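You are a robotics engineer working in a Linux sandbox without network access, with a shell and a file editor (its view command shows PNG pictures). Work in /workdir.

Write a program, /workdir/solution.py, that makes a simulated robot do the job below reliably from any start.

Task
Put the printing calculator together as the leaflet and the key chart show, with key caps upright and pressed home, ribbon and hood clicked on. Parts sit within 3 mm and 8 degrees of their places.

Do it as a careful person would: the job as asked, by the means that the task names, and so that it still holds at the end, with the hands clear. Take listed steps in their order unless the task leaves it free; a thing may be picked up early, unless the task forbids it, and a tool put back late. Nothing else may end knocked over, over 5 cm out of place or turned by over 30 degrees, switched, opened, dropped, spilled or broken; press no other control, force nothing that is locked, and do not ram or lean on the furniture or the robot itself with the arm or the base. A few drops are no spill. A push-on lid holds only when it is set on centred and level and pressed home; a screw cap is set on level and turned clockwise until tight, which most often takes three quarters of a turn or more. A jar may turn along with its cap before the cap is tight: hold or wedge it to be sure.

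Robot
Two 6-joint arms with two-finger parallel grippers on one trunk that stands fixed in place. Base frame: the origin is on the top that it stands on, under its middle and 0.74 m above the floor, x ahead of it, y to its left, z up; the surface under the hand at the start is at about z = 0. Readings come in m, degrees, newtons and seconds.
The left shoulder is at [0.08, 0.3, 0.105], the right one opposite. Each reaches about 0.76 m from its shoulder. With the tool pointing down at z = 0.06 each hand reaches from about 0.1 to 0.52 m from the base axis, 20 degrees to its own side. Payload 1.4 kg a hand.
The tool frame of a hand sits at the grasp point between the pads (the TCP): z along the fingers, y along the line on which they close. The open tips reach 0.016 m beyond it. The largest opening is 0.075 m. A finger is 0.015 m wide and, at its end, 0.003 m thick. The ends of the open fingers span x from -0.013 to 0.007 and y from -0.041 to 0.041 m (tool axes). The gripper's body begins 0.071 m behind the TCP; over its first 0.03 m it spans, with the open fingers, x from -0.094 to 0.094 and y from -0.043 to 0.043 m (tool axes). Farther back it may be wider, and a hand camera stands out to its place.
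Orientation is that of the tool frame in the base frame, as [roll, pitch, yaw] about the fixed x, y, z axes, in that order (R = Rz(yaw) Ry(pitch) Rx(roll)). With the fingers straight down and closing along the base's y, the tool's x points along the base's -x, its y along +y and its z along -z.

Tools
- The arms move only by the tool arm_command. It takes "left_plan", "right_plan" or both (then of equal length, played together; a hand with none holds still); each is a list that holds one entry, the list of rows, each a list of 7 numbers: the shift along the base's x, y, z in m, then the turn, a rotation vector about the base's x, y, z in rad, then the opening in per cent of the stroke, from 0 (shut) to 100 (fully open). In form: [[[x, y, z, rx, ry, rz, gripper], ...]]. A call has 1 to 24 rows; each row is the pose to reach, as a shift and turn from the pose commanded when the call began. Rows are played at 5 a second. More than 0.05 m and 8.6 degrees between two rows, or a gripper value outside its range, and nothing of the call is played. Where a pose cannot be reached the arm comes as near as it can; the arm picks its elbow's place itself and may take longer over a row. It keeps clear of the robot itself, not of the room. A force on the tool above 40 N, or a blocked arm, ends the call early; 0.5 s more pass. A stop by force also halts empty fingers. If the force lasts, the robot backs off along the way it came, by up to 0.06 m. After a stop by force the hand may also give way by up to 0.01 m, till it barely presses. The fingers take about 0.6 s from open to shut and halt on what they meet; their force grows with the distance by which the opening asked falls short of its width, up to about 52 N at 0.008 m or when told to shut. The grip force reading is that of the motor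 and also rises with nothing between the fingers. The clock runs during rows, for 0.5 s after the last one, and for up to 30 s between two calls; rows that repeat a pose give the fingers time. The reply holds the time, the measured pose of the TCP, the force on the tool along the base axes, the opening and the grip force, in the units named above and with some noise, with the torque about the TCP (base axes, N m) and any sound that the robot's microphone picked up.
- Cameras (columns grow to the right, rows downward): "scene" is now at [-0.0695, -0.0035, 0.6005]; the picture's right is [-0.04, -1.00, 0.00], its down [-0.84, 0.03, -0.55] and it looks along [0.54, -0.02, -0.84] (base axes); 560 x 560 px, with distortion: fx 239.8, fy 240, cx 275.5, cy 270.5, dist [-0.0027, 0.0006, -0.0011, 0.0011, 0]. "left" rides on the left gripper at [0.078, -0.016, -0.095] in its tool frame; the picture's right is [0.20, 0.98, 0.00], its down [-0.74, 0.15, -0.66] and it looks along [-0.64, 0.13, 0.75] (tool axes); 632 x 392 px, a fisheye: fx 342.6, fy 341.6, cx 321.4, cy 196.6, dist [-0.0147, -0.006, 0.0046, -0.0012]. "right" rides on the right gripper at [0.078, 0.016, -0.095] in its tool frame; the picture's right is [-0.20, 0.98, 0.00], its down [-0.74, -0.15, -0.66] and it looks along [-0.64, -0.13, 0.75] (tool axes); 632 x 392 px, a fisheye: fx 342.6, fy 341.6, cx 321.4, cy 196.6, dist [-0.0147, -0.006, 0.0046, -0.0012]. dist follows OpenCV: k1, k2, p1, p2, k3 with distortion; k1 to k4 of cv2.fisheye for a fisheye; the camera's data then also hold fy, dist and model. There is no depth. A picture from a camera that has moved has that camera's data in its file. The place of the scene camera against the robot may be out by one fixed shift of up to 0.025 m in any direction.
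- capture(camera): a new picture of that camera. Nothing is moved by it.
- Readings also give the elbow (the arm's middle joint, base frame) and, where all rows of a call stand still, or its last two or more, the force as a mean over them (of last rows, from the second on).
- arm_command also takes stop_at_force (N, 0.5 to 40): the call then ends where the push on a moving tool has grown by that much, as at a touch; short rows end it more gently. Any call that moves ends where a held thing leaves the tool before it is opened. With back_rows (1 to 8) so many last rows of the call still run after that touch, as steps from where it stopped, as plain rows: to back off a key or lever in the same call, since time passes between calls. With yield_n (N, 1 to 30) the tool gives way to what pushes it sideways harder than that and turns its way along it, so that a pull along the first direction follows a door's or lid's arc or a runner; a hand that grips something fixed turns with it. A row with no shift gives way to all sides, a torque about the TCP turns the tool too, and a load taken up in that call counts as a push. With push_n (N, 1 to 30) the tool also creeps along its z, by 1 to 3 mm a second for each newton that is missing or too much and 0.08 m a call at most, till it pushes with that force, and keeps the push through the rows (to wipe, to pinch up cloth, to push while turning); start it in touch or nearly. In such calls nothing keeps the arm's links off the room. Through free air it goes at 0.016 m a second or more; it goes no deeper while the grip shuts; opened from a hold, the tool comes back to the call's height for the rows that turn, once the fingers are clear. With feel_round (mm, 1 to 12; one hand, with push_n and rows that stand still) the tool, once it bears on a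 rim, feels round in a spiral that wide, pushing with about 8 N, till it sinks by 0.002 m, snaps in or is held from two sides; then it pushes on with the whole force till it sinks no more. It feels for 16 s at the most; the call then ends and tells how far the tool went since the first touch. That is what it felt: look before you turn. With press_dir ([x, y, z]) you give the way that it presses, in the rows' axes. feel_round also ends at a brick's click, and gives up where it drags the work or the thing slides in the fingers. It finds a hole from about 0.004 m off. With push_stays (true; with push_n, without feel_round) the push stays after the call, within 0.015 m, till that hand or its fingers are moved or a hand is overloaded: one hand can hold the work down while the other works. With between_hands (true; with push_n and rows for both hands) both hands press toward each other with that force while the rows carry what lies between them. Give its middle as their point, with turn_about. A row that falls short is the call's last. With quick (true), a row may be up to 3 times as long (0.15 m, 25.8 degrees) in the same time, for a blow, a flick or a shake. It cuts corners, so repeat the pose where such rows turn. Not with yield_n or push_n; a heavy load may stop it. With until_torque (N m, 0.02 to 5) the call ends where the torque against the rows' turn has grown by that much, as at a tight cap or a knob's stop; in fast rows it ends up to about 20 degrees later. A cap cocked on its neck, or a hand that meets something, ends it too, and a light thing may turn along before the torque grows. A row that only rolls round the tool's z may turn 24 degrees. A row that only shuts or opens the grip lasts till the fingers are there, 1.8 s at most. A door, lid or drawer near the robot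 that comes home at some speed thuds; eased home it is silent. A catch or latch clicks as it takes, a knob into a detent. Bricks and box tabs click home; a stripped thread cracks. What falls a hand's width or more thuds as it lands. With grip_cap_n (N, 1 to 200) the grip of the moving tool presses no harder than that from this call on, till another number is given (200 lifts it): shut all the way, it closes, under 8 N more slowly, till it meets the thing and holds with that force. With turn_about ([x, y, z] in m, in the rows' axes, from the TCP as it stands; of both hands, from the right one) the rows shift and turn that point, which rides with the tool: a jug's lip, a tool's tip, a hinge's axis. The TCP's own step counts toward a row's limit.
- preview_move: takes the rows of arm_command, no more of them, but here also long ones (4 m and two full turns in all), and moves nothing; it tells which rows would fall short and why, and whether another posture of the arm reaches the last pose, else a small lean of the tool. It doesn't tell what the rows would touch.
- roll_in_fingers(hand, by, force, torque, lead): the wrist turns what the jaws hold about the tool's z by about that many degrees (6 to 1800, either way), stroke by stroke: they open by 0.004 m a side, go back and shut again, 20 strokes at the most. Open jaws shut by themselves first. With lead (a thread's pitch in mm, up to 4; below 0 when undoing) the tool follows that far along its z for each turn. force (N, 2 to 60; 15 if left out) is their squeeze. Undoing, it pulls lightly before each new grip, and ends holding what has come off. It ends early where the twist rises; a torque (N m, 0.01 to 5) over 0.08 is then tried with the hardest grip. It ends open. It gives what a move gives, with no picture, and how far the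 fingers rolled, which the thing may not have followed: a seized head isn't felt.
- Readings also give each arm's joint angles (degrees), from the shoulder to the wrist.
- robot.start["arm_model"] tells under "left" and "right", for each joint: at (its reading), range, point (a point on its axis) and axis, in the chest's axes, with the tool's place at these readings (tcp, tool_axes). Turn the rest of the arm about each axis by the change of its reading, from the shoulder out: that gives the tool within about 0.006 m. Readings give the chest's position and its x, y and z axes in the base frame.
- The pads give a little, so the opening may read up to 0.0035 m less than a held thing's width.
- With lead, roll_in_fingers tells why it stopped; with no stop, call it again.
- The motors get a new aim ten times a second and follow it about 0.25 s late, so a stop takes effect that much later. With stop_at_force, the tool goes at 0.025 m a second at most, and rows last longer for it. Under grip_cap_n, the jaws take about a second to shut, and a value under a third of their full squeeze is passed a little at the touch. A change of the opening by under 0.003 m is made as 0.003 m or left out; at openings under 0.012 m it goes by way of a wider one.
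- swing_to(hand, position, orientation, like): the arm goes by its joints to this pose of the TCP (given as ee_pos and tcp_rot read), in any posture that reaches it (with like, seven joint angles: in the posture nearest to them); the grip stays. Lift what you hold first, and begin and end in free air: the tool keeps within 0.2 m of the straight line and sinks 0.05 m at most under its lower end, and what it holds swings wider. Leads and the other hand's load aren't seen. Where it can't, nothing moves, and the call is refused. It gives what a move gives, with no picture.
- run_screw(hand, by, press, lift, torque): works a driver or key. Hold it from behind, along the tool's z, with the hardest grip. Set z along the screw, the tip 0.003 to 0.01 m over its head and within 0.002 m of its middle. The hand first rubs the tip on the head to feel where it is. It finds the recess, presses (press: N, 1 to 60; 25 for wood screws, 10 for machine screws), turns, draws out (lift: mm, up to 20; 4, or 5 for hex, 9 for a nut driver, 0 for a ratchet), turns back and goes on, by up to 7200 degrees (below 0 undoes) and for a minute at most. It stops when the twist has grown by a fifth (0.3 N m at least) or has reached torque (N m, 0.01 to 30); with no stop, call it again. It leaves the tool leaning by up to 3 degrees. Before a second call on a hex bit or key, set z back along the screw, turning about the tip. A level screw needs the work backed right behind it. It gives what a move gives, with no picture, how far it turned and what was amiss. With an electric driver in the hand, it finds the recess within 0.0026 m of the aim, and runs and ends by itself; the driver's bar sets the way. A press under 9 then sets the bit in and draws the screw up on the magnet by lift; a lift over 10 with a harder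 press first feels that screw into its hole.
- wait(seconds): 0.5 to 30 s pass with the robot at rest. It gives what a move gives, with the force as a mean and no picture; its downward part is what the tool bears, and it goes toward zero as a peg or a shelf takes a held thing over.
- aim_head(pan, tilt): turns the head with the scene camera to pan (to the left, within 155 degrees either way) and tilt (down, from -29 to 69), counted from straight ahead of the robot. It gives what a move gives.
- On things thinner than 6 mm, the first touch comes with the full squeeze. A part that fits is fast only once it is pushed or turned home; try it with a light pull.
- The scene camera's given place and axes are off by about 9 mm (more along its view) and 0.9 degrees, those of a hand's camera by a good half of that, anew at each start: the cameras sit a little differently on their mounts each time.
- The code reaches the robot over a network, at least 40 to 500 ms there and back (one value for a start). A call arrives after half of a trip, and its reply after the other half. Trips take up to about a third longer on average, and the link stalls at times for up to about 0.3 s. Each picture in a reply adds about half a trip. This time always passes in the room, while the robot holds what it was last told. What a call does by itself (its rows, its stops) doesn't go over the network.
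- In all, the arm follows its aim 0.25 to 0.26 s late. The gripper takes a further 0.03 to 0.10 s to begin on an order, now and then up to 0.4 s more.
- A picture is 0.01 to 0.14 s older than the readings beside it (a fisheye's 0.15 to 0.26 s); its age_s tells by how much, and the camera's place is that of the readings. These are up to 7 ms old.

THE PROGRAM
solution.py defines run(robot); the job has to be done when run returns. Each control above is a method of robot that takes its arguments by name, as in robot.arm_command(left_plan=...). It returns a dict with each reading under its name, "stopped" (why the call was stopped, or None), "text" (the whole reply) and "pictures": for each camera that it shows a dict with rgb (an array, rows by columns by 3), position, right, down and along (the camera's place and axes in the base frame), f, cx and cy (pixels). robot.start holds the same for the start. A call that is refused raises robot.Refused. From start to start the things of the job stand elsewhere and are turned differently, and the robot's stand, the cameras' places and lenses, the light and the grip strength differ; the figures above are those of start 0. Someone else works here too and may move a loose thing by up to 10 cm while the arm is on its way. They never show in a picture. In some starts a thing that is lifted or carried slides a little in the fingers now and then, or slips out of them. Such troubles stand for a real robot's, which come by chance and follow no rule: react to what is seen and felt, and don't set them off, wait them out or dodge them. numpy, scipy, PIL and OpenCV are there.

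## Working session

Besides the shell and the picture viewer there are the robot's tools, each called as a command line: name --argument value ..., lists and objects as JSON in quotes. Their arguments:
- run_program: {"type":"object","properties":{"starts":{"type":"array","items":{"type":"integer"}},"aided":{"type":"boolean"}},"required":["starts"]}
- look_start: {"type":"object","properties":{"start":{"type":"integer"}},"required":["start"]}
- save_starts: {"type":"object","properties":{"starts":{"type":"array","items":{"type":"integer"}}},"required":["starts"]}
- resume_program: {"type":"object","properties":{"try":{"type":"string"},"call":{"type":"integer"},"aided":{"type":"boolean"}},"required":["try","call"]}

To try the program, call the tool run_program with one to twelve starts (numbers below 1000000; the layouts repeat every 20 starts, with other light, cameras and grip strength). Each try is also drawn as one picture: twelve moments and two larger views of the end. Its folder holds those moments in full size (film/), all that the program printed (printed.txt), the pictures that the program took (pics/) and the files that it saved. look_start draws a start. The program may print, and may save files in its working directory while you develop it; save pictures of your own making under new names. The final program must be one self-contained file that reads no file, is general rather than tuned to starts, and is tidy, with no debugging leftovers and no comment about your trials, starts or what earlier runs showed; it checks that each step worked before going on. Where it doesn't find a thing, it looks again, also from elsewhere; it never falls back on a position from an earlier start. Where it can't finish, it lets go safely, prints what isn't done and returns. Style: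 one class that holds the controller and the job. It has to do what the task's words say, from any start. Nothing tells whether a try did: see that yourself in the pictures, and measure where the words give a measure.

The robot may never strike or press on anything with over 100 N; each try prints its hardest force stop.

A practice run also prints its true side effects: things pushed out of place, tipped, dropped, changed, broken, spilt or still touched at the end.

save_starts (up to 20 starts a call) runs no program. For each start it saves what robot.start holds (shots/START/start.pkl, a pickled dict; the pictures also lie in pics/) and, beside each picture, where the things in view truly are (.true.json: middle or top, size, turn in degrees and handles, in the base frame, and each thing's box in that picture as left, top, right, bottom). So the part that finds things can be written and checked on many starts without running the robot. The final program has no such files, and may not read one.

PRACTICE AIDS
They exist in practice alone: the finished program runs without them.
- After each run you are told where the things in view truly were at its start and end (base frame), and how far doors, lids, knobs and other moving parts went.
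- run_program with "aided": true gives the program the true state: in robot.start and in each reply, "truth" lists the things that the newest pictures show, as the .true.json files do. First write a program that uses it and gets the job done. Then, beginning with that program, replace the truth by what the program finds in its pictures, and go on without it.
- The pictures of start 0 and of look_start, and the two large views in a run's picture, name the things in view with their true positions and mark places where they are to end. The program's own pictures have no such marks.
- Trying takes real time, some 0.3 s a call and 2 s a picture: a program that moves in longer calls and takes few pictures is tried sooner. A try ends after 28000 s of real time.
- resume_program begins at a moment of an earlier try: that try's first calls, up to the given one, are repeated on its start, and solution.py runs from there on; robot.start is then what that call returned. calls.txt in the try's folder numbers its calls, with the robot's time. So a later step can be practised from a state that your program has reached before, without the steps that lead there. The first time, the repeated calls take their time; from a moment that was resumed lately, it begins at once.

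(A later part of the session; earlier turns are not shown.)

```bash
cd /workdir && cat src/c_shapes.py
```

```text
# ---------------------------------------------------------------- the things

TRAY_FLOOR = 4.0
DECK = 50.0
BOARD_FOOT = 134.0
KEY_CHART = (('7', '8', '9', '-'), ('4', '5', '6', '+'), ('1', '2', '3', 'T'), (None, '0', None, None))
KEY_COLUMNS = (52.0, 21.0, -10.0, -50.0)
KEY_ROWS = ((-12.0, 44.0), (-43.0, 38.0), (-74.0, 32.0), (-105.0, 26.0))
KEY_COLOURS = {'-': (205, 45, 45), '+': (45, 95, 205), 'T': (50, 170, 90)}
STEM_PLATE, STEM_TOP = 6.45, 14.0
PAD = np.array([0.8, 0.0, 8.1])  # in the tool frame: the middle of where the finger tips hold a thing
TIP = np.array([4.0, 0.0, 13.1])  # and where the shut fingers press
WIDEST = 75.0

WHITE, CREAM, BLACK, STEEL = (225, 225, 225), (230, 225, 190), (30, 32, 38), (150, 152, 155)
INKY = (150, 55, 60)
CASE, KEYPAD, FINGER, GROUND = (125, 145, 160), (48, 50, 60), (22, 24, 24), (125, 115, 95)


UNDERLINE = (1.0, -3, -4.7, 3, -4.7)
SOCKET = [(3.2, -1.7, -1.7, 1.7, -1.7, 1.7, 1.7, -1.7, 1.7, -1.7, -1.7, 1.7, 1.7)]
PRINTS = {
    '0': [(1.3, 0, 4.6, 1.8, 3.7, 2.6, 1.4, 2.6, -1.4, 1.8, -3.7, 0, -4.6, -1.8, -3.7, -2.6, -1.4, -2.6, 1.4,
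           -1.8, 3.7, 0, 4.6)],
    '1': [(1.3, -2.4, 3, 0.2, 4.5, 0.2, -4.5), (1.1, -2.6, -4.6, 2.8, -4.6)],
    '2': [(1.3, -2.5, 2.7, -1.7, 4.1, 0, 4.6, 1.8, 4, 2.4, 2.3, 1.5, 0.3, -1.6, -2.4, -2.7, -4.5, 2.7, -4.5)],
    '3': [(1.3, -2.5, 2.8, -1.6, 4.2, 0, 4.6, 1.8, 4, 2.4, 2.4, 1.5, 0.7, -0.6, 0.1, 1.7, -0.5, 2.7, -2.2, 2, -4,
           0, -4.6, -1.8, -4.1, -2.7, -2.6)],
    '4': [(1.2, 1.6, -4.6, 1.6, 4.5, -3, -2.2, 3.1, -2.2)],
    '5': [(1.3, 2.3, 4.5, -2, 4.5, -2.3, 0.1, 0.3, 1.2, 2.1, 0.3, 2.7, -1.7, 2, -3.8, 0, -4.6, -1.8, -4.1, -2.6, -2.9)],
    '6': [(1.1, 1.9, 3.9, 0.2, 4.9, -1.4, 4, -2.1, 1.2, -1.6, -1.6, 0.1, -2.6, 1.6, -2, 2.2, -0.2, 1.6, 1.5, 0.2, 2.1,
           -2, 0.8), UNDERLINE],
    '7': [(1.3, -2.7, 4.5, 2.7, 4.5, 0.9, 1.3, -0.3, -1.7, -0.7, -4.6)],
    '8': [(1.1, 0, 1.3, -1.9, 2.4, -1.7, 4.2, 0, 4.9, 1.7, 4.2, 1.9, 2.4, 0, 1.3, -2.1, 0.2, -1.9, -1.9, 0, -2.6,
           1.9, -1.9, 2.1, 0.2, 0, 1.3), UNDERLINE],
    '9': [(1.1, -1.9, -1.6, -0.2, -2.6, 1.4, -1.7, 2.1, 1.1, 1.6, 3.9, -0.1, 4.9, -1.6, 4.3, -2.2, 2.5, -1.6, 0.8,
           -0.2, 0.2, 2, 1.5), UNDERLINE],
    '-': [(2.2, -3.7, 0, 3.7, 0)],
    '+': [(2.2, -3.7, 0, 3.7, 0), (2.2, 0, -3.7, 0, 3.7)],
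    'T': [(2, -3.8, 4.3, 3.8, 4.3), (2.4, 0, 4, 0, -4.2)],
    'ribbon': [(1.2, -6, 2.5, -6, -2.5), (1.2, -3.5, -2.5, -3.5, 2.5, 0.2, -2.5, 0.2, 2.5), (1.2, 2.8, 2.5, 2.8, -2.5),
               (1.2, 6.2, 2.5, 3.2, 0, 6.4, -2.5)],
    'hood': [(3.7, -30, 0, 30, 0)],
}


def block(xs, ys, zs):
    return [(x, y, z) for x in xs for y in ys for z in zs]


def square(x, y, half, *levels):
    return block((x - half, x + half), (y - half, y + half), levels)


def calculator_model():
    solids = [solid(block((4.65, 127.8), (-81.45, 81.45), (0, DECK)), CASE),
              solid(block((-123.7, -120.3), (-76.3, 76.3), (0, 19.7)), CASE),
              solid(block((51.15, 58.8), (-29.8, 29.8), (DECK, DECK + 8.8)), (110, 110, 112)),
              solid(square(35, 0, 2.9, DECK, DECK + 6.3), STEEL, spacing=1.5)]
    cheek = ((-123.7, 0), (-123.7, 26.1), (4.65, 48.4), (4.65, 0))
    rail = ((-2.85, 0), (2.85, 0), (-2.85, 5.1), (2.85, 5.1), (-0.5, 7.5), (0.5, 7.5))
    prong = ((10.9, 23.5), (4.7, 23.5), (4.7, 32), (8.4, 38.8), (10.9, 38.8))
    for s in (1, -1):
        fork = (s * 30.7, s * 34.4)
        solids += [solid([(x, s * y, z) for x, z in cheek for y in (76.3, 81.45)], CASE),
                   solid([(x, s * 53.45 + y, DECK + z) for x in (16.8, 61.1) for y, z in rail], BLACK, 0.8),
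                   solid(block((96.1, 117.9), fork, (DECK, DECK + 23.5)), STEEL, 0.75)]
        solids += [solid([(107 + t * x, y, DECK + z) for x, z in prong for y in fork], STEEL, 0.75) for t in (1, -1)]
    for (x, z), keys in zip(KEY_ROWS, KEY_CHART):
        solids.append(solid(block((x - 15.5, x + 16.65), (-76.3, 76.3), (0, z)), KEYPAD, 0.3))
        for y, key in zip(KEY_COLUMNS, keys):
            if key:
                peg = square(x, y, 2.76, z + STEM_PLATE, z + 12.6) + square(x, y, 1.9, z + STEM_TOP)
                solids += [solid(square(x, y, 5.4, z, z + STEM_PLATE), STEEL, 0.2, 2.1), solid(peg, STEEL, 0.6, 2)]
    return model_of(solids)


def finger_rings(opening, side):
    """Cross-sections of a finger in the tool frame, from its tip to its root."""
    rings = ((13.1, -5.4, 7.0, -0.2, 2.75), (-13.6, -28.6, 6.85, 0.65, 7.5),
             (-50.8, -62.8, 6.7, 3.3, 23.1), (-62.0, -62.8, 6.7, 3.3, 23.1))
    return [block((x0, x1), (side * (opening / 2 + y0), side * (opening / 2 + y1)), (z,))
            for z, x0, x1, y0, y1 in rings]


def hand_model(opening):
    solids = [solid(block((-90, 12), (-65, 65), (-100, -62)), FINGER, 1, 0)]
    for side in (1, -1):
        rings = finger_rings(opening, side)
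        solids += [solid(a + b, FINGER, 1) for a, b in zip(rings, rings[1:])]
    return model_of(solids, backdrop=(120, 120, 120))


def cylinder(radius, half, sides):
    angles = np.linspace(0, 2 * np.pi, sides, endpoint=False)
    return [(radius * np.cos(a), y, radius * np.sin(a)) for a in angles for y in (-half, half)]


def room_model():
    """What the hand has to stay off: the table, and the boards that lean behind the calculator."""
    board = [(x, y, z) for x, z in ((BOARD_FOOT, 0), (BOARD_FOOT + 230, 400), (900, 0)) for y in (-900, 900)]
    floor = block((-900, 900), (-900, 900), (-50, 0))
    return model_of([solid(corners, GROUND, spacing=0) for corners in (board, floor)])


@lru_cache(maxsize=None)
def hand_points(*openings):
    """Points under the gripper's body, and on the fingers at these openings, in the tool frame."""
    body = [grid(spread(94, 11.75), spread(60, 15), [-71]), grid(spread(48, 12) - 40, spread(60, 15), [-62])]
    return np.vstack(body + [hand_model(min(opening, WIDEST)).points for opening in openings])


def clearance(points, scene, least=15.0):
    """How far, up to least, the points stay from the bodies of a scene, which lists (model, pose)."""
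    for model, T in scene:
        local = apply(inv(T), points)
        for body in model.solids:
            near = local[((local - body.centre) ** 2).sum(1) < (body.radius + least) ** 2]
            least = (near @ body.planes[:, :3].T + body.planes[:, 3]).max(1).min(initial=least)
    return least


def freedom(T, openings, scene):
    """A score for how well a hand at T stays off each thing of a scene."""
    points = apply(T, hand_points(*openings))
    free = np.array([clearance(points, [thing], 6) for thing in scene])
    return 12 - 2 * (6 - free).sum() if free.min() > -1 else -np.inf


def box(size, colour):
    half = np.array(size) / 2 - 0.2
    return solid(block(*zip(-half, half)), colour, 0.55, min(size) / 8.5)


def spool(y):
    return solid([(x, y + z, 7.3) for x, _, z in cylinder(7.2, 1, 16)[::2]] + [(0, y, 7.4)], KEY_COLOURS['-'], 1, 2)


def part_of(name, size, colour, foot, symmetry, solids=None, **handling):
    """A part's own frame lies at its middle, turned as it is to sit on the calculator.

    tips: how far above its underside the fingers end; lane: the x up to which it may be carried across, in front
    of nooks that it could fall into; hover: a height over its seat at which it touches nothing; entry: the height
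    at which it stands when it misses its mount; gate: a height at which it has passed between guides on its way
    down; press: the force that clicks it on; squeeze: the grip's force; rides: how far it rides up between the
    fingers as they shut.
    """
    half = np.array(size) / 2
    return Record(name=name, half=half, colour=colour, kind=(size, colour), symmetry=symmetry, marks=PRINTS.get(name),
                  model=model_of(solids or [box(size, colour)], shadowed=True), turn=np.eye(4),
                  seat=shifted(*foot) @ shifted(z=half[2]), fitted=False, disturbed=False, last_seen=None,
                  home=[], tried=[], searches=0,
                  **{'gate': None, 'rolls': False, 'squeeze': 200, 'rides': 0, **handling})


def parts_in_order():
    ribbon = [box((22, 56, 15), KEYPAD), spool(17), spool(-17)]
    roll = [solid(cylinder(24, 28, 36), WHITE, 0.8, 4), solid(cylinder(4, 40, 12), BLACK, 0.8, 2)]
    parts = [part_of('ribbon', (22, 56, 15), INKY, (35, 0, DECK), 360, ribbon,
                     label=(5, 8), tips=6, lane=-58, hover=17, entry=7, press=24),
             part_of('hood', (52, 120, 24), CREAM, (39, 0, DECK), 180,
                     label=(8, 42), tips=10, lane=80, hover=23, entry=7.5, press=24),
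             part_of('roll', (48, 56, 48), WHITE, (107, 0, DECK + 3.8), 180, roll,
                     tips=12, lane=-30, hover=41, entry=10, gate=26, press=0, squeeze=30, rolls=True)]
    for (x, z), keys in zip(KEY_ROWS, KEY_CHART):
        parts += [part_of(key, (17, 50 if key == '0' else 17, 13), KEY_COLOURS.get(key, WHITE), (x, y, z + 7),
                          {'+': 90, '-': 180, '0': 180}.get(key, 360),
                          label=(6.5, 6), tips=4, lane=max(x - 30, -105), hover=13, entry=6.8, press=14, rides=1.8)
                  for y, key in zip(KEY_COLUMNS, keys) if key]
    return parts


def body_colour(part):
    return part.model.solids[0].tones.max(0)


def postures(part):
    """Stand-ins for a part that has tumbled: its bare shape, flat and on its side; turn is the part's own frame."""
    shapes = []
    for turn in (np.eye(4), turned(y=90)):
        half, colour = np.abs(turn[:3, :3]) @ part.half, body_colour(part)
        bare = dict(half=half, turn=turn, colour=colour, model=model_of([box(2 * half, colour)], shadowed=True))
        shapes.append(Record(**{**vars(part), **({} if part.rolls else bare), 'marks': None}))
    return shapes[:1] if part.rolls else shapes


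def grasps_on(shape, yaws, leans, tips):
    """Ways to take a shape: the tool in its frame, the width between the pads, and how awkward each is.

    A roll may be taken from any side round its axis, or by its ends, above the spindle.
    """
    for yaw, lean, tip in grid(yaws, leans, tips):
        by_ends = shape.rolls and yaw % 180 == 0
        height = 5 * np.cos(np.radians(lean)) + 6.2 * np.sin(np.radians(abs(lean))) + tip + 20 * by_ends - shape.half[2]
        width = 2 * shape.half[0 if yaw % 180 else 1]
        for tilt in spread(24 * (shape.rolls and not by_ends), 12) if width < WIDEST - 15 else ():
            grasp = turned(y=tilt) @ shifted(z=height) @ downward(yaw, lean) @ shifted(*-PAD)
            yield grasp, width, 0.15 * (abs(lean) + abs(tilt)) + 0.03 * abs(yaw) + tip - tips[0] + 6 * by_ends


def work_left(shape, T):
    """A score for what is still to be done about a part after its stand-in is let go at T, just above a tray."""
    T = T @ shape.turn
    if shape.rolls:
        return 60 * abs(T[2, 1]) + 10 * abs(T[0, 1])
    upward = T[2, :3] / np.abs(shape.half @ shape.turn[:3, :3])
    _, second, first = np.argsort(np.abs(upward))
    unsure = 12 * abs(upward[second] / upward[first])
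    if first == 2 and upward[2] > 0:
        return unsure + 0.1 * abs((heading(T) + shape.symmetry / 2) % shape.symmetry - shape.symmetry / 2)
    on_end = first == 1 and shape.half[1] > 20
    return unsure + (120 if on_end else 80 if first == 2 else 40 + 15 * abs(T[0, 2]))
```

```bash
cd /workdir && sed -n 1,200p runs/032_start2/notes.txt | cut -c1-330 | grep -v scan | sed -n 1,80p; cat runs/032_start2/printed.txt | tail -5; cat scratch/dev.py
```

```text
4 FRAME [308.38  -1.03  -0.14] [0.   0.14 0.87]
34 == plan ribbon r-0/10 spare 24 merit 42 [ -10.74 -289.2    11.57] [ 0.    0.   -0.51]
42 picked q 0.68 0.83 [-0.91  0.15  0.19] 55.0
43 TWEAK slip ribbon carry 0.27
45 !! set_on ribbon has slipped out of the fingers
47 suspects [([-57.0, -272.0, 8.0], [-63.0, -267.0, 19.0], 3), ([-54.0, -219.0, 8.0], [-54.0, -219.0, 20.0], 2), ([-11.0, -289.0, 8.0], [-11.0, -289.0, 20.0], 2), ([-238.0, -338.0, 8.0], [-241.0, -331.0, 20.0], 3)]
53 tumbled 0.63 1.03 1 [ -52.78 -278.54   12.39] [ 0.03  0.68 -0.81]
58 == plan ribbon r-0/10 spare 24 merit 38 [ -52.3  -278.88   12.02] [ 0.    0.   -0.66]
62 == plan ribbon r-0/20 spare 24 merit 41 [ -18.85 -279.4    13.06] [ 0.    0.   -1.22]
70 tumbled 0.32 0.61 1 [ -18.07 -187.55   11.85] [ 143.98  -89.78 -143.55]
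76 tumbled 0.76 1.03 0 [  12.9  -280.97   11.8 ] [-0.14  0.87 -0.92]
78 == move ribbon r-0/0 spare 24 merit 27 [  12.9  -280.97   11.8 ] [-0.14  0.87 -0.92] tool -1/-1 -> -0/0 at [ -11.15 -289.11   11.3 ] left 0
87 picked q 0.86 0.86 [-1.95 -1.23 -0.38] 55.2
92 set down [ -11.15 -289.11   11.3 ]
94 suspects [([-34.0, -474.0, 8.0], [-41.0, -465.0, 20.0], 3), ([-9.0, -288.0, 8.0], [-17.0, -282.0, 20.0], 3)]
100 tumbled 0.03 0.27 1 [ -27.2  -504.85   13.04] [-171.95   89.99 -121.48]
106 tumbled 0.79 1.18 1 [ -12.18 -290.78   11.68] [-0.04  1.39  0.13]
108 == plan ribbon r-0/30 spare 24 merit 40 [ -12.07 -290.9    11.52] [0.   0.   0.08]
115 picked q 0.65 0.81 [ 0.26 -0.34 -0.17] 54.9
116    # arm_command None ["right hand out of reach, approached as far as the arm can: row 5 (row 5: the arm would meet the robot's body; short by 0.012 m and 0.0 degrees)"]
116 !! set_on the right hand fell short
117    # arm_command None ["right hand out of reach, approached as far as the arm can: row 2 (row 2: the arm would meet the robot's body; short by 0.017 m and 0.0 degrees)"]
117 !! set_down the right hand fell short
118    # arm_command None ["right hand out of reach, approached as far as the arm can: row 2 (row 2: the arm would meet the robot's body; short by 0.017 m and 0.0 degrees)"]
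118 !! set_down the right hand fell short
119    # arm_command None ["right hand out of reach, approached as far as the arm can: row 2 (row 2: the arm would meet the robot's body; short by 0.019 m and 0.0 degrees)"]
119 !! set_down the right hand fell short
120    # arm_command None ["right hand out of reach, approached as far as the arm can: row 2 (row 2: the arm would meet the robot's body; short by 0.015 m and 0.0 degrees)"]
120 !! set_down the right hand fell short
121    # arm_command None ["right hand out of reach, approached as far as the arm can: row 2 (row 2: the arm would meet the robot's body; short by 0.016 m and 0.0 degrees)"]
121 !! set_down the right hand fell short
122    # arm_command None ["right hand out of reach, approached as far as the arm can: row 2 (row 2: the arm would meet the robot's body; short by 0.016 m and 0.0 degrees)"]
122 !! set_down the right hand fell short
123    # arm_command None ["right hand out of reach, approached as far as the arm can: row 2 (row 2: the arm would meet the robot's body; short by 0.017 m and 0.0 degrees)"]
123 !! set_down the right hand fell short
124    # arm_command None ["right hand out of reach, approached as far as the arm can: row 2 (row 2: the arm would meet the robot's body; short by 0.018 m and 0.0 degrees)"]
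124 !! set_down the right hand fell short
125    # arm_command None ["right hand out of reach, approached as far as the arm can: row 2 (row 2: the arm would meet the robot's body; short by 0.017 m and 0.0 degrees)"]
125 !! set_down the right hand fell short
126    # arm_command None ["right hand out of reach, approached as far as the arm can: row 2 (row 2: the arm would meet the robot's body; short by 0.015 m and 0.0 degrees)"]
126 !! set_down the right hand fell short
setback: the right hand fell short
setback: ribbon could not be fitted
setback: the right hand fell short
not done, still to be fitted: ribbon hood roll 7 8 9 - 4 5 6 + 1 2 3 T 0
calls 127 pictures 29 cpu 188 clock 355.2


# ================= development only
import pickle, time, traceback
np.set_printoptions(suppress=True,linewidth=220,precision=2)
K=np.repeat([1,57.3],3)
def show(T): return f'{T[:3,3]} {Rotation.from_matrix(T[:3,:3]).as_euler("xyz",degrees=True)}'
NAMES=dict(zero='0',one='1',two='2',three='3',four='4',five='5',six='6',seven='7',eight='8',nine='9',plus='+',minus='-',total='T',printer='hood',paper='roll',ribbon='ribbon')
class Spy:
    def __init__(s,robot):
        s.robot=robot; s.start=robot.start; s.Refused=robot.Refused; s.log=[]; s.n=0; s.views=[]; s.note=lambda *a:0
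    def __getattr__(s,name):
        f=getattr(s.robot,name)
        def call(**k):
            s.n+=1
            if s.n>MAXCALLS: raise KeyboardInterrupt
            r=f(**k); s.log.append((s.n,name,k,r))
            extra=[l for l in r['text'].split('\n') if not l.startswith(('left_','right_','chest','head','clock','left joints','right joints','truth','stops so far'))] if name=='arm_command' else []
            if r['stopped'] or extra: s.note('   #',name,str(r['stopped'])[:150],str(extra)[:300])
            return r
        return call
LAST=[0]; MAXCALLS=1000
_locate,_sightings_in,_fit=locate,sightings_in,fit
def locate(view,part,guess,*a):
    r=LAST[0]=_locate(view,part,guess,*a); view.located=r; view.name=part.name; view.guess=guess; return r
def sightings_in(view,*a):
    r=_sightings_in(view,*a); view.fresh=[Record(**{**vars(s),'shape':s.shape.name}) for s in r]; return r
def fit(view,model,*a,**k):
    r=_fit(view,model,*a,**k)
    if len(model.solids)>20 and r.share>=getattr(view,'found',r).share: view.found=r
    return r
def spied(robot,body):
    spy=Spy(robot); job=CalculatorAssembly(spy); look=job.look; t0=time.process_time()
    def seen(arm):
        v=look(arm); v.n=spy.n; v.hand=arm.hand; v.eye=arm.eye; v.opening=job.opening(arm); v.kin=v.frame; v.held=arm.held and arm.held.part.name; v.fitted=[p.name for p in job.parts if p.fitted]; v.by=traceback.extract_stack()[-2].name; v.world=job.world
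        spy.views.append(v)
        if len(spy.views)>3: spy.views[-4]=slim(spy.views[-4])
        return v
    slim=lambda v:v if isinstance(v,dict) else {k:x for k,x in vars(v).items() if k not in('rgb','light','hiding')}
    job.look=seen; job.spy=spy
    try: body(job)
    finally:
        print('calls',spy.n,'pictures',len(spy.views),'cpu',round(time.process_time()-t0),'clock',job.readings['clock'])
        pickle.dump(dict(start=spy.start,log=spy.log,views=[slim(v) for v in spy.views],world=job.world),open('log.pkl','wb'))
```

```bash
cd /workdir && cat src/a_geometry.py; cat src/d_spot.py
```

```text
"""Puts the printing calculator together: ribbon, hood, paper roll, then the key caps row by row.

Lengths are in mm and poses are 4x4 matrices. Places are given in the calculator's frame: the
origin lies on the table under its body, x points to its back, y to its left and z up.
"""
from functools import lru_cache
from itertools import islice
from types import SimpleNamespace as Record

import cv2
import numpy as np
from scipy.spatial import ConvexHull
from scipy.spatial.transform import Rotation

# ---------------------------------------------------------------- poses

UP = np.array([0.0, 0.0, 1.0])
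norm = np.linalg.norm


def unit(v):
    return v / (norm(v, axis=-1, keepdims=True) + 1e-12)


def pose(rotation=None, position=(0, 0, 0)):
    T = np.eye(4)
    if rotation is not None:
        T[:3, :3] = rotation
    T[:3, 3] = position
    return T


def inv(T):
    return pose(T[:3, :3].T, -T[:3, :3].T @ T[:3, 3])


def apply(T, points):
    return np.asarray(points, float) @ T[:3, :3].T + T[:3, 3]


def rotation_of(vector):
    return cv2.Rodrigues(np.array(vector, float))[0]


def vector_of(T):
    return Rotation.from_matrix(T[:3, :3]).as_rotvec()


def turned(x=0.0, y=0.0, z=0.0):
    """The pose that turns by so many degrees about the fixed x, y and z axes."""
    return pose(Rotation.from_euler('xyz', [x, y, z], degrees=True).as_matrix())


def shifted(x=0.0, y=0.0, z=0.0):
    return pose(None, (x, y, z))


def downward(yaw=0.0, lean=0.0):
    """A tool that points down, with its camera on the near side and its fingers leaning away from it."""
    return turned(y=180 - lean, z=yaw)


def twist(step):
    return pose(rotation_of(step[3:]), step[:3])


def twists(steps):
    T = np.tile(np.eye(4), (len(steps), 1, 1))
    T[:, :3, :3], T[:, :3, 3] = Rotation.from_rotvec(steps[:, 3:]).as_matrix(), steps[:, :3]
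    return T


def untwist(T):
    return np.r_[T[:3, 3], vector_of(T)]


def stepped(T, step):
    """T shifted, and turned about its own origin, along the axes of the frame that it is given in."""
    return pose(rotation_of(step[3:]) @ T[:3, :3], T[:3, 3] + step[:3])


def step_between(start, end):
    return np.r_[end[:3, 3] - start[:3, 3], vector_of(end @ inv(start))]


def gap_between(start, end):
    """Distance in mm and angle in degrees."""
    step = step_between(start, end)
    return norm(step[:3]), np.degrees(norm(step[3:]))


def line(start, end, pace):
    """Evenly spaced poses that lead from start to end, at most pace apart."""
    distance, angle = gap_between(start, end)
    count = int(max(distance / pace, angle / 7.5)) + 1
    return [stepped(start, step_between(start, end) * (k + 1) / count) for k in range(count)]


def heading(T):
    return np.degrees(np.arctan2(T[1, 0], T[0, 0]))


def grid(*axes):
    return np.stack(np.meshgrid(*axes, indexing='ij'), -1).reshape(-1, len(axes)).astype(float)


def spread(half, step):
    return np.arange(-half, half + step / 2, step)


def around(T, x=(0,), y=(0,), z=(0,), yaw=(0,)):
    """T with every combination of these shifts and turns, along its own axes."""
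    return T @ twists(grid(x, y, z, [0], [0], np.radians(yaw)))


# ---------------------------------------------------------------- arm kinematics

JOINTS = [0, 1, 3, 4, 5, 6]
JOINT_STIFFNESS = np.repeat([80e3, 10e3], 3)  # N mm per radian


def chain_of(model, chest):
    return Record(zero=np.radians(model['at'])[JOINTS],
                  limits=np.radians(model['range'])[JOINTS],
                  points=(np.array(model['point'])[JOINTS] + chest) * 1000,
                  axes=unit(np.array(model['axis'], float)[JOINTS]),
                  tool=pose(Rotation.from_matrix(np.transpose(model['tool_axes'])).as_matrix(),
                            (np.array(model['tcp']) + chest) * 1000))


def forward(chain, joints):
    """The tool's pose in the base frame, and its Jacobian."""
    T, axes, points = np.eye(4), [], []
    for axis, point, angle in zip(chain.axes, chain.points, joints - chain.zero):
        axes.append(T[:3, :3] @ axis)
        points.append(apply(T, point))
        R = rotation_of(axis * angle)
        T = T @ pose(R, point - R @ point)
    T = T @ chain.tool
    return T, np.vstack([np.cross(axes, T[:3, 3] - points).T, np.transpose(axes)])


def solve_joints(chain, goal, guess=None):
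    """Joint angles for a pose, and the degrees left to the nearest limit (below 0: out of reach)."""
    joints, weight = np.array(chain.zero if guess is None else guess), np.repeat([1.0, 200.0], 3)
    for _ in range(25):
        T, J = forward(chain, joints)
        error, J = step_between(T, goal) * weight, J * weight[:, None]
        if norm(error) < 0.05:
            room = np.minimum(joints - chain.limits[:, 0], chain.limits[:, 1] - joints)
            return joints, np.degrees(room.min())
        change = J.T @ np.linalg.solve(J @ J.T + 10 * np.eye(6), error)
        joints += change * min(1, 0.5 / np.abs(change).max())
    return joints, -90.0


def error_basis(chain, joints):
    """How joint offsets, the arm's footing, the hand's seating and sag move the tool off its reading."""
    T, J = forward(chain, joints)
    footing = np.eye(6)
    footing[:3, 3:] = np.cross(np.eye(3), T[:3, 3] - chain.points[0]).T
    return np.hstack([J, footing, np.kron(np.eye(2), T[:3, :3]), J[:, 1:4] * J[2, 1:4] / 1000])


ERROR_SPREAD = np.r_[[0.035] * 6, 25, 25, 4, 0.01, 0.01, 0.04, [2] * 3, [0.01] * 3, [0.06] * 3]


# ---------------------------------------------------------------- finding loose parts

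def flattened(view, T, half, step):
    """The pixels of a patch in the plane z = 0 of a pose in the camera; its x runs up and its y to the left."""
    x, y = np.meshgrid(-spread(half[0], step), -spread(half[1], step), indexing='ij')
    points = apply(T, np.dstack([x, y, 0 * x]))
    return points, project(view, points)


def print_image(marks, half, step, blur):
    """Strokes, each a width and a run of points (to the right, upward), as ink on a patch."""
    fine = np.zeros([round(2 * h / step + 1) * 4 for h in half], np.uint8)
    for width, *path in marks:
        points = (np.reshape(path, (-1, 2)) * [1, -1] / step * 4 + np.array(fine.shape[::-1]) / 2 - 0.5) * 16
        cv2.polylines(fine, [np.round(points).astype(np.int32)], False, 255, round(width / step * 4), cv2.LINE_AA, 4)
    ink = cv2.resize(fine, None, fx=0.25, fy=0.25, interpolation=cv2.INTER_AREA).astype(np.float32)
    return cv2.GaussianBlur(ink, (0, 0), sigmaX=blur[1], sigmaY=blur[0])


def fine_detail(image):
    return image - cv2.GaussianBlur(image, (0, 0), 3.2)


def print_match(view, T, part, margin=(1.5, 1.5), step=0.5):
    """How well the top of a thing at T shows the part's print, and the pose near T that centres the print."""
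    pixels = flattened(view, T @ shifted(z=part.half[2]), np.add(part.label, margin), step)[1]
    blur = [1.1 / max(norm(np.diff(pixels, axis=axis), axis=2).mean(), 0.1) for axis in (0, 1)]
    patch = fine_detail(np.log(sample(view.rgb, pixels).mean(2) + 14))
    ink = fine_detail(print_image(part.marks, part.label, step, blur)) * (1 if min(part.colour) < 128 else -1)
    scores = cv2.matchTemplate(patch, ink, cv2.TM_CCOEFF_NORMED)
    return scores.max(), T @ shifted(*(margin - step * np.array(np.unravel_index(scores.argmax(), scores.shape))))


def print_matches(view, T, parts):
    """For each part, how well a thing at T shows its print, and the turn at which it does."""
    return {part.name: max((print_match(view, T @ turned(z=turn), part)[0], turn)
                           for turn in range(0, 360, 90 if part.half[0] == part.half[1] else 180)) for part in parts}


def tint(rgb):
    """Colour on a scale where hue counts for more than light and shade."""
    level = np.log(np.add(rgb, 14.0))
    return 3 * level - 2 * level.mean(-1, keepdims=True)


def plan_view(view, level, hiding, step=2.0):
    """A level around the camera as seen from straight above, and where it is in plain sight."""
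    middle = shifted(*inv(view.frame)[:2, 3], level)
    points, pixels = flattened(view, view.frame @ middle, (300, 300), step)
    coarse = unit(points[::2, ::2])
    hidden = (cast(hiding, coarse.reshape(-1, 3))[2] >= 0).reshape(coarse.shape[:2])
    hidden = cv2.resize(cv2.dilate(hidden.astype(np.uint8), None), points.shape[:2])
    known = inside(view, pixels, 1) & (hidden == 0) & (apply(inv(view.room), points)[..., 0] < BOARD_FOOT)
    return Record(middle=middle, step=step, tint=tint(sample(view.rgb, pixels)), known=known)


def blobs(plan, part, count):
    """Poses at which something of the part's size and colour stands out from the ground on every side."""
    image = np.dstack([plan.known * (plan.tint @ unit(tint(part.colour) - tint(GROUND))), plan.known]).astype('f4')
    size, centre = plan.known.shape, (np.array(plan.known.shape) - 1) / 2
    length = np.round(1.6 * part.half[:2] / plan.step).astype(int)
    reach = np.round(np.add.outer(part.half[:2], [-6, 0.5 * part.half[2] + 6]) / plan.step).astype(int)
    yaws = np.arange(0, 90, 45) if length[0] == length[1] else np.arange(0, 180, 15)
    scores = []
    for yaw in yaws:
        turn = cv2.getRotationMatrix2D(centre, -float(yaw), 1)
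        squared = cv2.warpAffine(image, turn, size)
        strips = np.array([[np.roll(blurred, sign * offset, axis) for offset in reach[axis]]
                           for axis, blurred in enumerate((cv2.blur(squared, (length[1], 5)),
                                                           cv2.blur(squared, (5, length[0])))) for sign in (1, -1)])
        means, seen = strips[..., 0] / (strips[..., 1] + 1e-6), (strips[..., 1] > 0.25).all(1)
        contrasts = np.where(seen, np.tanh(means[:, 0] - means[:, 1]), 0.2)
        score = np.where(seen.sum(0) > 2, contrasts.min(0) + contrasts.mean(0) / 2, 0)
        scores.append(cv2.warpAffine(score.astype('f4'), turn, size, flags=cv2.WARP_INVERSE_MAP))
    best, found = cv2.GaussianBlur(np.max(scores, 0), (0, 0), 1.5), []
    while len(found) < count and best.max() > 0.15:
        row, column = np.unravel_index(best.argmax(), size)
        yaw = yaws[np.argmax([score[row, column] for score in scores])]
        found.append(plan.middle @ shifted(*(centre - [row, column]) * plan.step) @ turned(z=yaw))
        cv2.circle(best, (int(column), int(row)), int(1.3 * reach[:, 1].min()), 0, -1)
    return found


RESTING = (10, 10, 1, 0.003, 0.003, 0.2)


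def poses_near(T, doubt):
    return around(T, spread(doubt, doubt / 7), spread(doubt, doubt / 7), yaw=spread(12, 6))


def outline_near(view, part, guess, doubt):
    """Fits the outline of the part's kind to something that rests within doubt of a guess in the camera."""
    starts = [search(view, part.model, T, poses_near(T, doubt), view.hiding, 1, 1.5)[0]
              for T in around(guess, yaw=(-30, 0, 30) if part.half[0] == part.half[1] else (0,))]
    starts += search(view, part.model, guess, poses_near(guess, doubt / 3), view.hiding, 1, 1.5)
    return best_of(fit(view, part.model, T, view.hiding, RESTING, (4, 3)) for T in starts)


def locate(view, part, guess, candidates, slack):
    """The part's pose in the camera: of the outlines that fit near a guess, the one that also shows its print."""
    starts = [guess] + search(view, part.model, guess, candidates, view.hiding, 2, 1.5)
    if part.marks:
        starts.append(print_match(view, guess, part, np.round(0.4 * part.half[:2]) + 4)[1])
    fits = [fit(view, part.model, T, view.hiding, slack, (4, 3), guess) for T in starts]
    for found in fits:
        found.match = print_match(view, found.pose, part)[0] if part.marks else found.share
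    return max(fits, key=lambda found: found.share + 2 * found.match)


def misread(view, part, found, parts):
    """Whether a thing that was located as the part plainly shows another print, or the print turned."""
    alike = [other for other in parts if other.kind == part.kind and part.marks]
    return any(match > max(0.6, found.match + 0.1) for match, _ in print_matches(view, found.pose, alike).values())


def identify(view, kind, guess):
    """The sighting of a thing near the guess, with what it reads as among parts of one kind; or None."""
    found = outline_near(view, kind[0], view.frame @ guess, 8 + 0.3 * kind[0].half.max())
    if found.share < 0.45 or found.count < 25:
        return None
    matches = {kind[0].name: (found.share, 0)}
    if kind[0].marks:
        matches = print_matches(view, found.pose, kind)
        part = max(kind, key=lambda p: matches[p.name])
        T = found.pose @ turned(z=matches[part.name][1])
        found = locate(view, part, T, poses_near(T, 4), RESTING)
        matches = print_matches(view, found.pose, kind)
    best = max(matches.values())[0]
    if found.share < 0.5 or best < 0.55:
        return None
    return Record(pose=inv(view.frame) @ found.pose, shape=kind[0], matches=matches, best=best,
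                  trust=best - norm(found.pose[:3, 3]) / 1500)


def sightings_in(view, parts, earlier):
    """Everything in a picture that looks like one of the parts, or lies where one was seen earlier."""
    plan, kinds, sightings = plan_view(view, TRAY_FLOOR + 10, view.hiding), {}, []
    for part in parts:
        kinds.setdefault(part.kind, []).append(part)
    for key, kind in kinds.items():
        for guess in [s.pose for s in earlier if s.shape.kind == key] + blobs(plan, kind[0], len(kind) + 4):
            sightings.append(identify(view, kind, shifted(z=TRAY_FLOOR + kind[0].half[2] - guess[2, 3]) @ guess))
    return distinct(filter(None, sightings))


def distinct(sightings):
    """Of sightings at one spot, the most trustworthy."""
    kept = []
    for new in sorted(sightings, key=lambda s: -s.trust):
        if all(clearance(new.pose[None, :3, 3], [(old.shape.model, old.pose)]) > 3 for old in kept):
            kept.append(new)
    return kept


# ---------------------------------------------------------------- finding parts that have tumbled

TUMBLED = (5, 5, 5, 0.25, 0.25, 0.25)
LYING = (5, 5, 2, 0.01, 0.01, 0.25)


def novelties(view, earlier, part):
    """Scores and lines of sight of things with the part's size and colour that no earlier view shows there."""
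    now = tint(view.rgb)
    ground = np.median(now, (0, 1))
    colour = tint(body_colour(part)) - ground
    likeness = np.clip(1.5 * (now - ground) @ colour / (colour @ colour) - 0.3, 0, 1)
    change = np.min([norm(cv2.GaussianBlur(now - tint(old.rgb), (0, 0), 0.8), axis=2) for old in earlier], 0)
    size = np.sqrt(part.half[0] * part.half[1]) * view.focal[0] / norm(view.frame[:3, 3])
    score = cv2.GaussianBlur(likeness * np.clip(3 * change - 0.4, 0, 1), (0, 0), 0.7 * size)
    peaks = (score == cv2.dilate(score, np.ones((round(1.5 * size) * 2 + 1,) * 2))) & (score > 0.1)
    return zip(score[peaks], rays(view, np.argwhere(peaks)[:, ::-1]) @ view.frame[:3, :3])


def resting_places(eye, sight, part, scene):
    """The points of a line of sight, from far to near, at which the part's middle may rest on things of the scene."""
    depth = cast([(model, shifted(*-eye) @ T) for model, T in scene], sight[None])[0][0]
    line = eye + np.outer(min(depth, 2000) - np.arange(0, 120, 2), sight)
    free = np.array([clearance(point[None], scene, 50) for point in line])
    least, middling, _ = np.sort(part.half)
    far, near = (np.argmax(free >= radius) for radius in (least, middling + 8))
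    return np.linspace(line[far], line[max(far, near)], 2 + max(0, near - far) // 7)


def fit_across(views, shape, T, slack):
    """Fits a pose against the calculator to several pictures, one after the other."""
    doubt, shares = np.diag(np.square(slack)), []
    for view in views:
        found = fit(view, shape.model, view.frame @ T, view.hiding, doubt, (5, 3))
        T = inv(view.frame) @ found.pose
        doubt = np.linalg.inv(np.linalg.inv(doubt) + found.information / 2) + np.diag(np.repeat([0.7, 0.01], 3) ** 2)
        shares.append(found.share * min(1, found.count / 20))
    return Record(shape=shape, pose=T, share=np.mean(shares))


def faces_shown(views, part, T):
    """How well a part at T shows its print on top, or its socket underneath."""
    underside, matches = Record(half=part.half, marks=SOCKET, colour=WHITE, label=(6, 6)), [0.35]
    for view in views if part.marks else ():
        seen = view.frame @ T
        facing = -unit(seen[:3, 3]) @ seen[:3, 2]
        if facing > 0.2:
            matches.append(print_matches(view, seen, [part])[part.name][0])
        elif facing < -0.2:
            matches.append(print_match(view, seen @ turned(y=180), underside)[0])
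    return np.mean(matches)


def settle(views, shape, T, flat):
    """Fits a stand-in that lies near T, flat on the ground or else anyhow."""
    view, T = views[0], views[0].frame @ T
    T = search(view, shape.model, T, poses_near(T, 5 + 0.3 * shape.half.max()), view.hiding, 1, 1.5)[0]
    found = fit_across(views, shape, inv(view.frame) @ T, LYING if flat else TUMBLED)
    return Record(**vars(found), flat=flat, merit=found.share + 0.12 * flat)


def tumbled_pose(views, part, places):
    """The stand-in, and its pose, that best explain pictures of a part that lies anyhow near one of the places."""
    slant, fits = min(30, 300 / part.half.max()), []
    tilts = [turned(x=angle) for angle in spread(84 if part.rolls else 42 * (part.half[1] > 20), 21)]
    if not part.rolls:
        tilts += [turned(slant * np.cos(a), slant * np.sin(a)) for a in np.radians(np.arange(0, 360, 60))]
    for shape in postures(part):
        starts = [(place, tilt, False) for place in places for tilt in tilts]
        if places[0][2] < shape.half[2] + 14:
            starts.append(((*places[0][:2], TRAY_FLOOR / 2 + shape.half[2]), np.eye(4), True))
        fits += [settle(views, shape, shifted(*place) @ turned(z=yaw) @ tilt, flat) for place, tilt, flat in starts
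                 for yaw in np.arange(-90, 0 if shape.half[0] == shape.half[1] else 90, 22.5)]
    for order in (views[::-1], views):
        fits += [settle(order, f.shape, shifted(z=share * part.half.min()) @ f.pose, f.flat)
                 for f in by_merit(fits)[:8] for share in ((0,) if f.flat else (-0.6, 0, 0.6))]
    choices = [Record(**{**vars(f), 'shape': Record(**{**vars(f.shape), 'turn': turn}),
                         'merit': f.merit + 0.4 * faces_shown(views, part, f.pose @ turn)})
               for f in by_merit(fits)[:20] for turn in (f.shape.turn, f.shape.turn @ turned(y=180))]
    return by_merit(choices)[0]
```

```bash
cd /workdir && sed -n 1,30p runs/032_start2/notes.txt | cut -c1-200; cat tools/sv.py; sed -n 44,90p runs/032_start2/calls.txt | cut -c1-160
```

```text
4 FRAME [308.38  -1.03  -0.14] [0.   0.14 0.87]
15 scan -:0.93 4:0.92 1:0.94 7:0.94 0:0.88 T:0.89 9:0.88 3:0.84
18 scan +:0.97 1:0.93 9:0.92 5:0.91 3:0.84 7:0.74
29 scan 6:0.94 8:0.90 roll:0.89 2:0.85
32 scan ribbon:0.84 hood:0.79
34 == plan ribbon r-0/10 spare 24 merit 42 [ -10.74 -289.2    11.57] [ 0.    0.   -0.51]
36 scan ribbon:0.82
42 picked q 0.68 0.83 [-0.91  0.15  0.19] 55.0
43 TWEAK slip ribbon carry 0.27
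45 !! set_on ribbon has slipped out of the fingers
47 suspects [([-57.0, -272.0, 8.0], [-63.0, -267.0, 19.0], 3), ([-54.0, -219.0, 8.0], [-54.0, -219.0, 20.0], 2), ([-11.0, -289.0, 8.0], [-11.0, -289.0, 20.0], 2), ([-238.0, -338.0, 8.0], [-241.0, -331
53 tumbled 0.63 1.03 1 [ -52.78 -278.54   12.39] [ 0.03  0.68 -0.81]
53 scan 6:0.88 ribbon:0.84
58 == plan ribbon r-0/10 spare 24 merit 38 [ -52.3  -278.88   12.02] [ 0.    0.   -0.66]
60 scan 6:0.88 ribbon:0.80
62 == plan ribbon r-0/20 spare 24 merit 41 [ -18.85 -279.4    13.06] [ 0.    0.   -1.22]
64 scan 
70 tumbled 0.32 0.61 1 [ -18.07 -187.55   11.85] [ 143.98  -89.78 -143.55]
76 tumbled 0.76 1.03 0 [  12.9  -280.97   11.8 ] [-0.14  0.87 -0.92]
76 scan hood:0.85 ribbon:0.81
76 scan ribbon:0.87 8:0.88 2:0.88 hood:0.67
78 == move ribbon r-0/0 spare 24 merit 27 [  12.9  -280.97   11.8 ] [-0.14  0.87 -0.92] tool -1/-1 -> -0/0 at [ -11.15 -289.11   11.3 ] left 0
87 picked q 0.86 0.86 [-1.95 -1.23 -0.38] 55.2
92 set down [ -11.15 -289.11   11.3 ]
94 suspects [([-34.0, -474.0, 8.0], [-41.0, -465.0, 20.0], 3), ([-9.0, -288.0, 8.0], [-17.0, -282.0, 20.0], 3)]
100 tumbled 0.03 0.27 1 [ -27.2  -504.85   13.04] [-171.95   89.99 -121.48]
106 tumbled 0.79 1.18 1 [ -12.18 -290.78   11.68] [-0.04  1.39  0.13]
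106 scan ribbon:0.84 hood:0.84
108 == plan ribbon r-0/30 spare 24 merit 40 [ -12.07 -290.9    11.52] [0.   0.   0.08]
110 scan ribbon:0.83
"""sv.py [-z] run n,n,n [run n,n ...]: hand views with the fitted models drawn in"""
import sys; sys.path.insert(0,'/workdir/tools')
from lg import *
C=calculator_model(); P={p.name:p for p in parts_in_order()}
def draw(d,m,zoom=0,marks=True):
    v=restore(d,m); k=3 if zoom else 1
    im=cv2.resize(bright(raw(d,m['n'])['rgb']),None,fx=k,fy=k,interpolation=cv2.INTER_CUBIC)
    def dots(model,T,col,hid):
        for q in visible_edges(v,model,T,hid).pixels: cv2.circle(im,tuple(int(x) for x in (q+.5)*k),1 if zoom else 0,col,-1)
    hid=list(v.hiding)
    if marks:
        if m['by']!='scan' and 'located' in m: dots(P[m['name']].model,m['located'].pose,(0,255,0),hid); hid.append((P[m['name']].model,m['located'].pose))
        if 'found' in m: dots(C,m['found'].pose,(255,255,0),hid+[(P[n].model,v.frame@P[n].seat) for n in m['fitted']])
        for s in m.get('fresh',[]): dots(P[s.shape].model,v.frame@s.pose,(0,255,0) if s.best>.65 else (0,0,255),hid)
    if zoom:
        c=(project(v,m['located'].pose[:3,3] if m['by']!='scan' and 'located' in m else apply(m['eye'],[0,0,12]))*k).astype(int); im=im[max(0,c[1]-160):c[1]+160,max(0,c[0]-210):c[0]+210]
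    return label(np.ascontiguousarray(im[::-1,::-1]),f"{d['run']} {m['n']} {m['by']}")
if __name__=='__main__':
    a=sys.argv[1:]; zoom=a[0]=='-z'; a=a[zoom:]; ims=[]
    for r,ns in zip(a[::2],a[1::2]):
        d=load(r); ns=[int(x) for x in ns.split(',')]
        ims+=[draw(d,m,zoom) for m in d['views'] if m['n'] in ns]
    mont(ims,3 if zoom else 2,'/workdir/scratch/o.png')
44 98.1 s arm_command
45 101.0 s arm_command
46 103.6 s arm_command
47 103.9 s capture
48 104.8 s preview_move
49 107.6 s arm_command
50 107.9 s capture
51 108.3 s preview_move
52 111.9 s arm_command
53 112.2 s capture
54 142.6 s preview_move
55 142.8 s preview_move
56 143.1 s preview_move
57 143.4 s preview_move
58 143.6 s preview_move
59 147.8 s arm_command
60 148.1 s capture
61 155.2 s preview_move
62 155.5 s preview_move
63 157.7 s arm_command
64 157.9 s capture
65 163.4 s preview_move
66 165.9 s arm_command
67 166.2 s capture
68 166.6 s preview_move
69 170.5 s arm_command
70 170.7 s capture
71 187.5 s preview_move
72 191.3 s arm_command
73 191.6 s capture
74 192.0 s preview_move
75 195.6 s arm_command
76 195.8 s capture
77 226.2 s preview_move
78 226.4 s preview_move
79 230.7 s arm_command
80 230.9 s capture
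81 232.4 s arm_command
82 234.0 s arm_command
83 234.3 s capture
84 235.7 s arm_command
85 236.0 s capture
86 238.1 s arm_command
87 239.5 s arm_command
88 243.2 s arm_command
89 245.3 s arm_command
90 246.7 s arm_command
```

```bash
cd /workdir && for f in runs/*/notes.txt; do if ! grep -q TWEAK $f && grep -q 'has slipped' $f; then echo "$f: $(grep 'has slipped' $f | head -3 | cut -c1-90 | tr '\n' ';')"; fi; done; ls runs | wc -l; ls runs | cut -d_ -f1 | uniq -c | tr '\n' ' '
```

```text
runs/022_start110/notes.txt: 83 !! set_on roll has slipped out of the fingers;
runs/029_start210/notes.txt: 90 !! set_on roll has slipped out of the fingers;
runs/031_start210/notes.txt: 87 !! set_on roll has slipped out of the fingers;
110
      1 002       1 003       1 004       1 005       1 006       1 007       1 008       1 009      12 010       1 011       1 012       1 013       3 014       6 015       1 016       8 017       4 018       4 019       1 020       4 021       6 022       6 023       6 024       6 025       6 026       4 027       4 028       6 029       4 030       2 031       6 032 
```

```bash
cd /workdir && python tools/sv.py 032_start2 50,53,60,64,73,76 2>&1 | tail -3
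```

```text
(no output)
```

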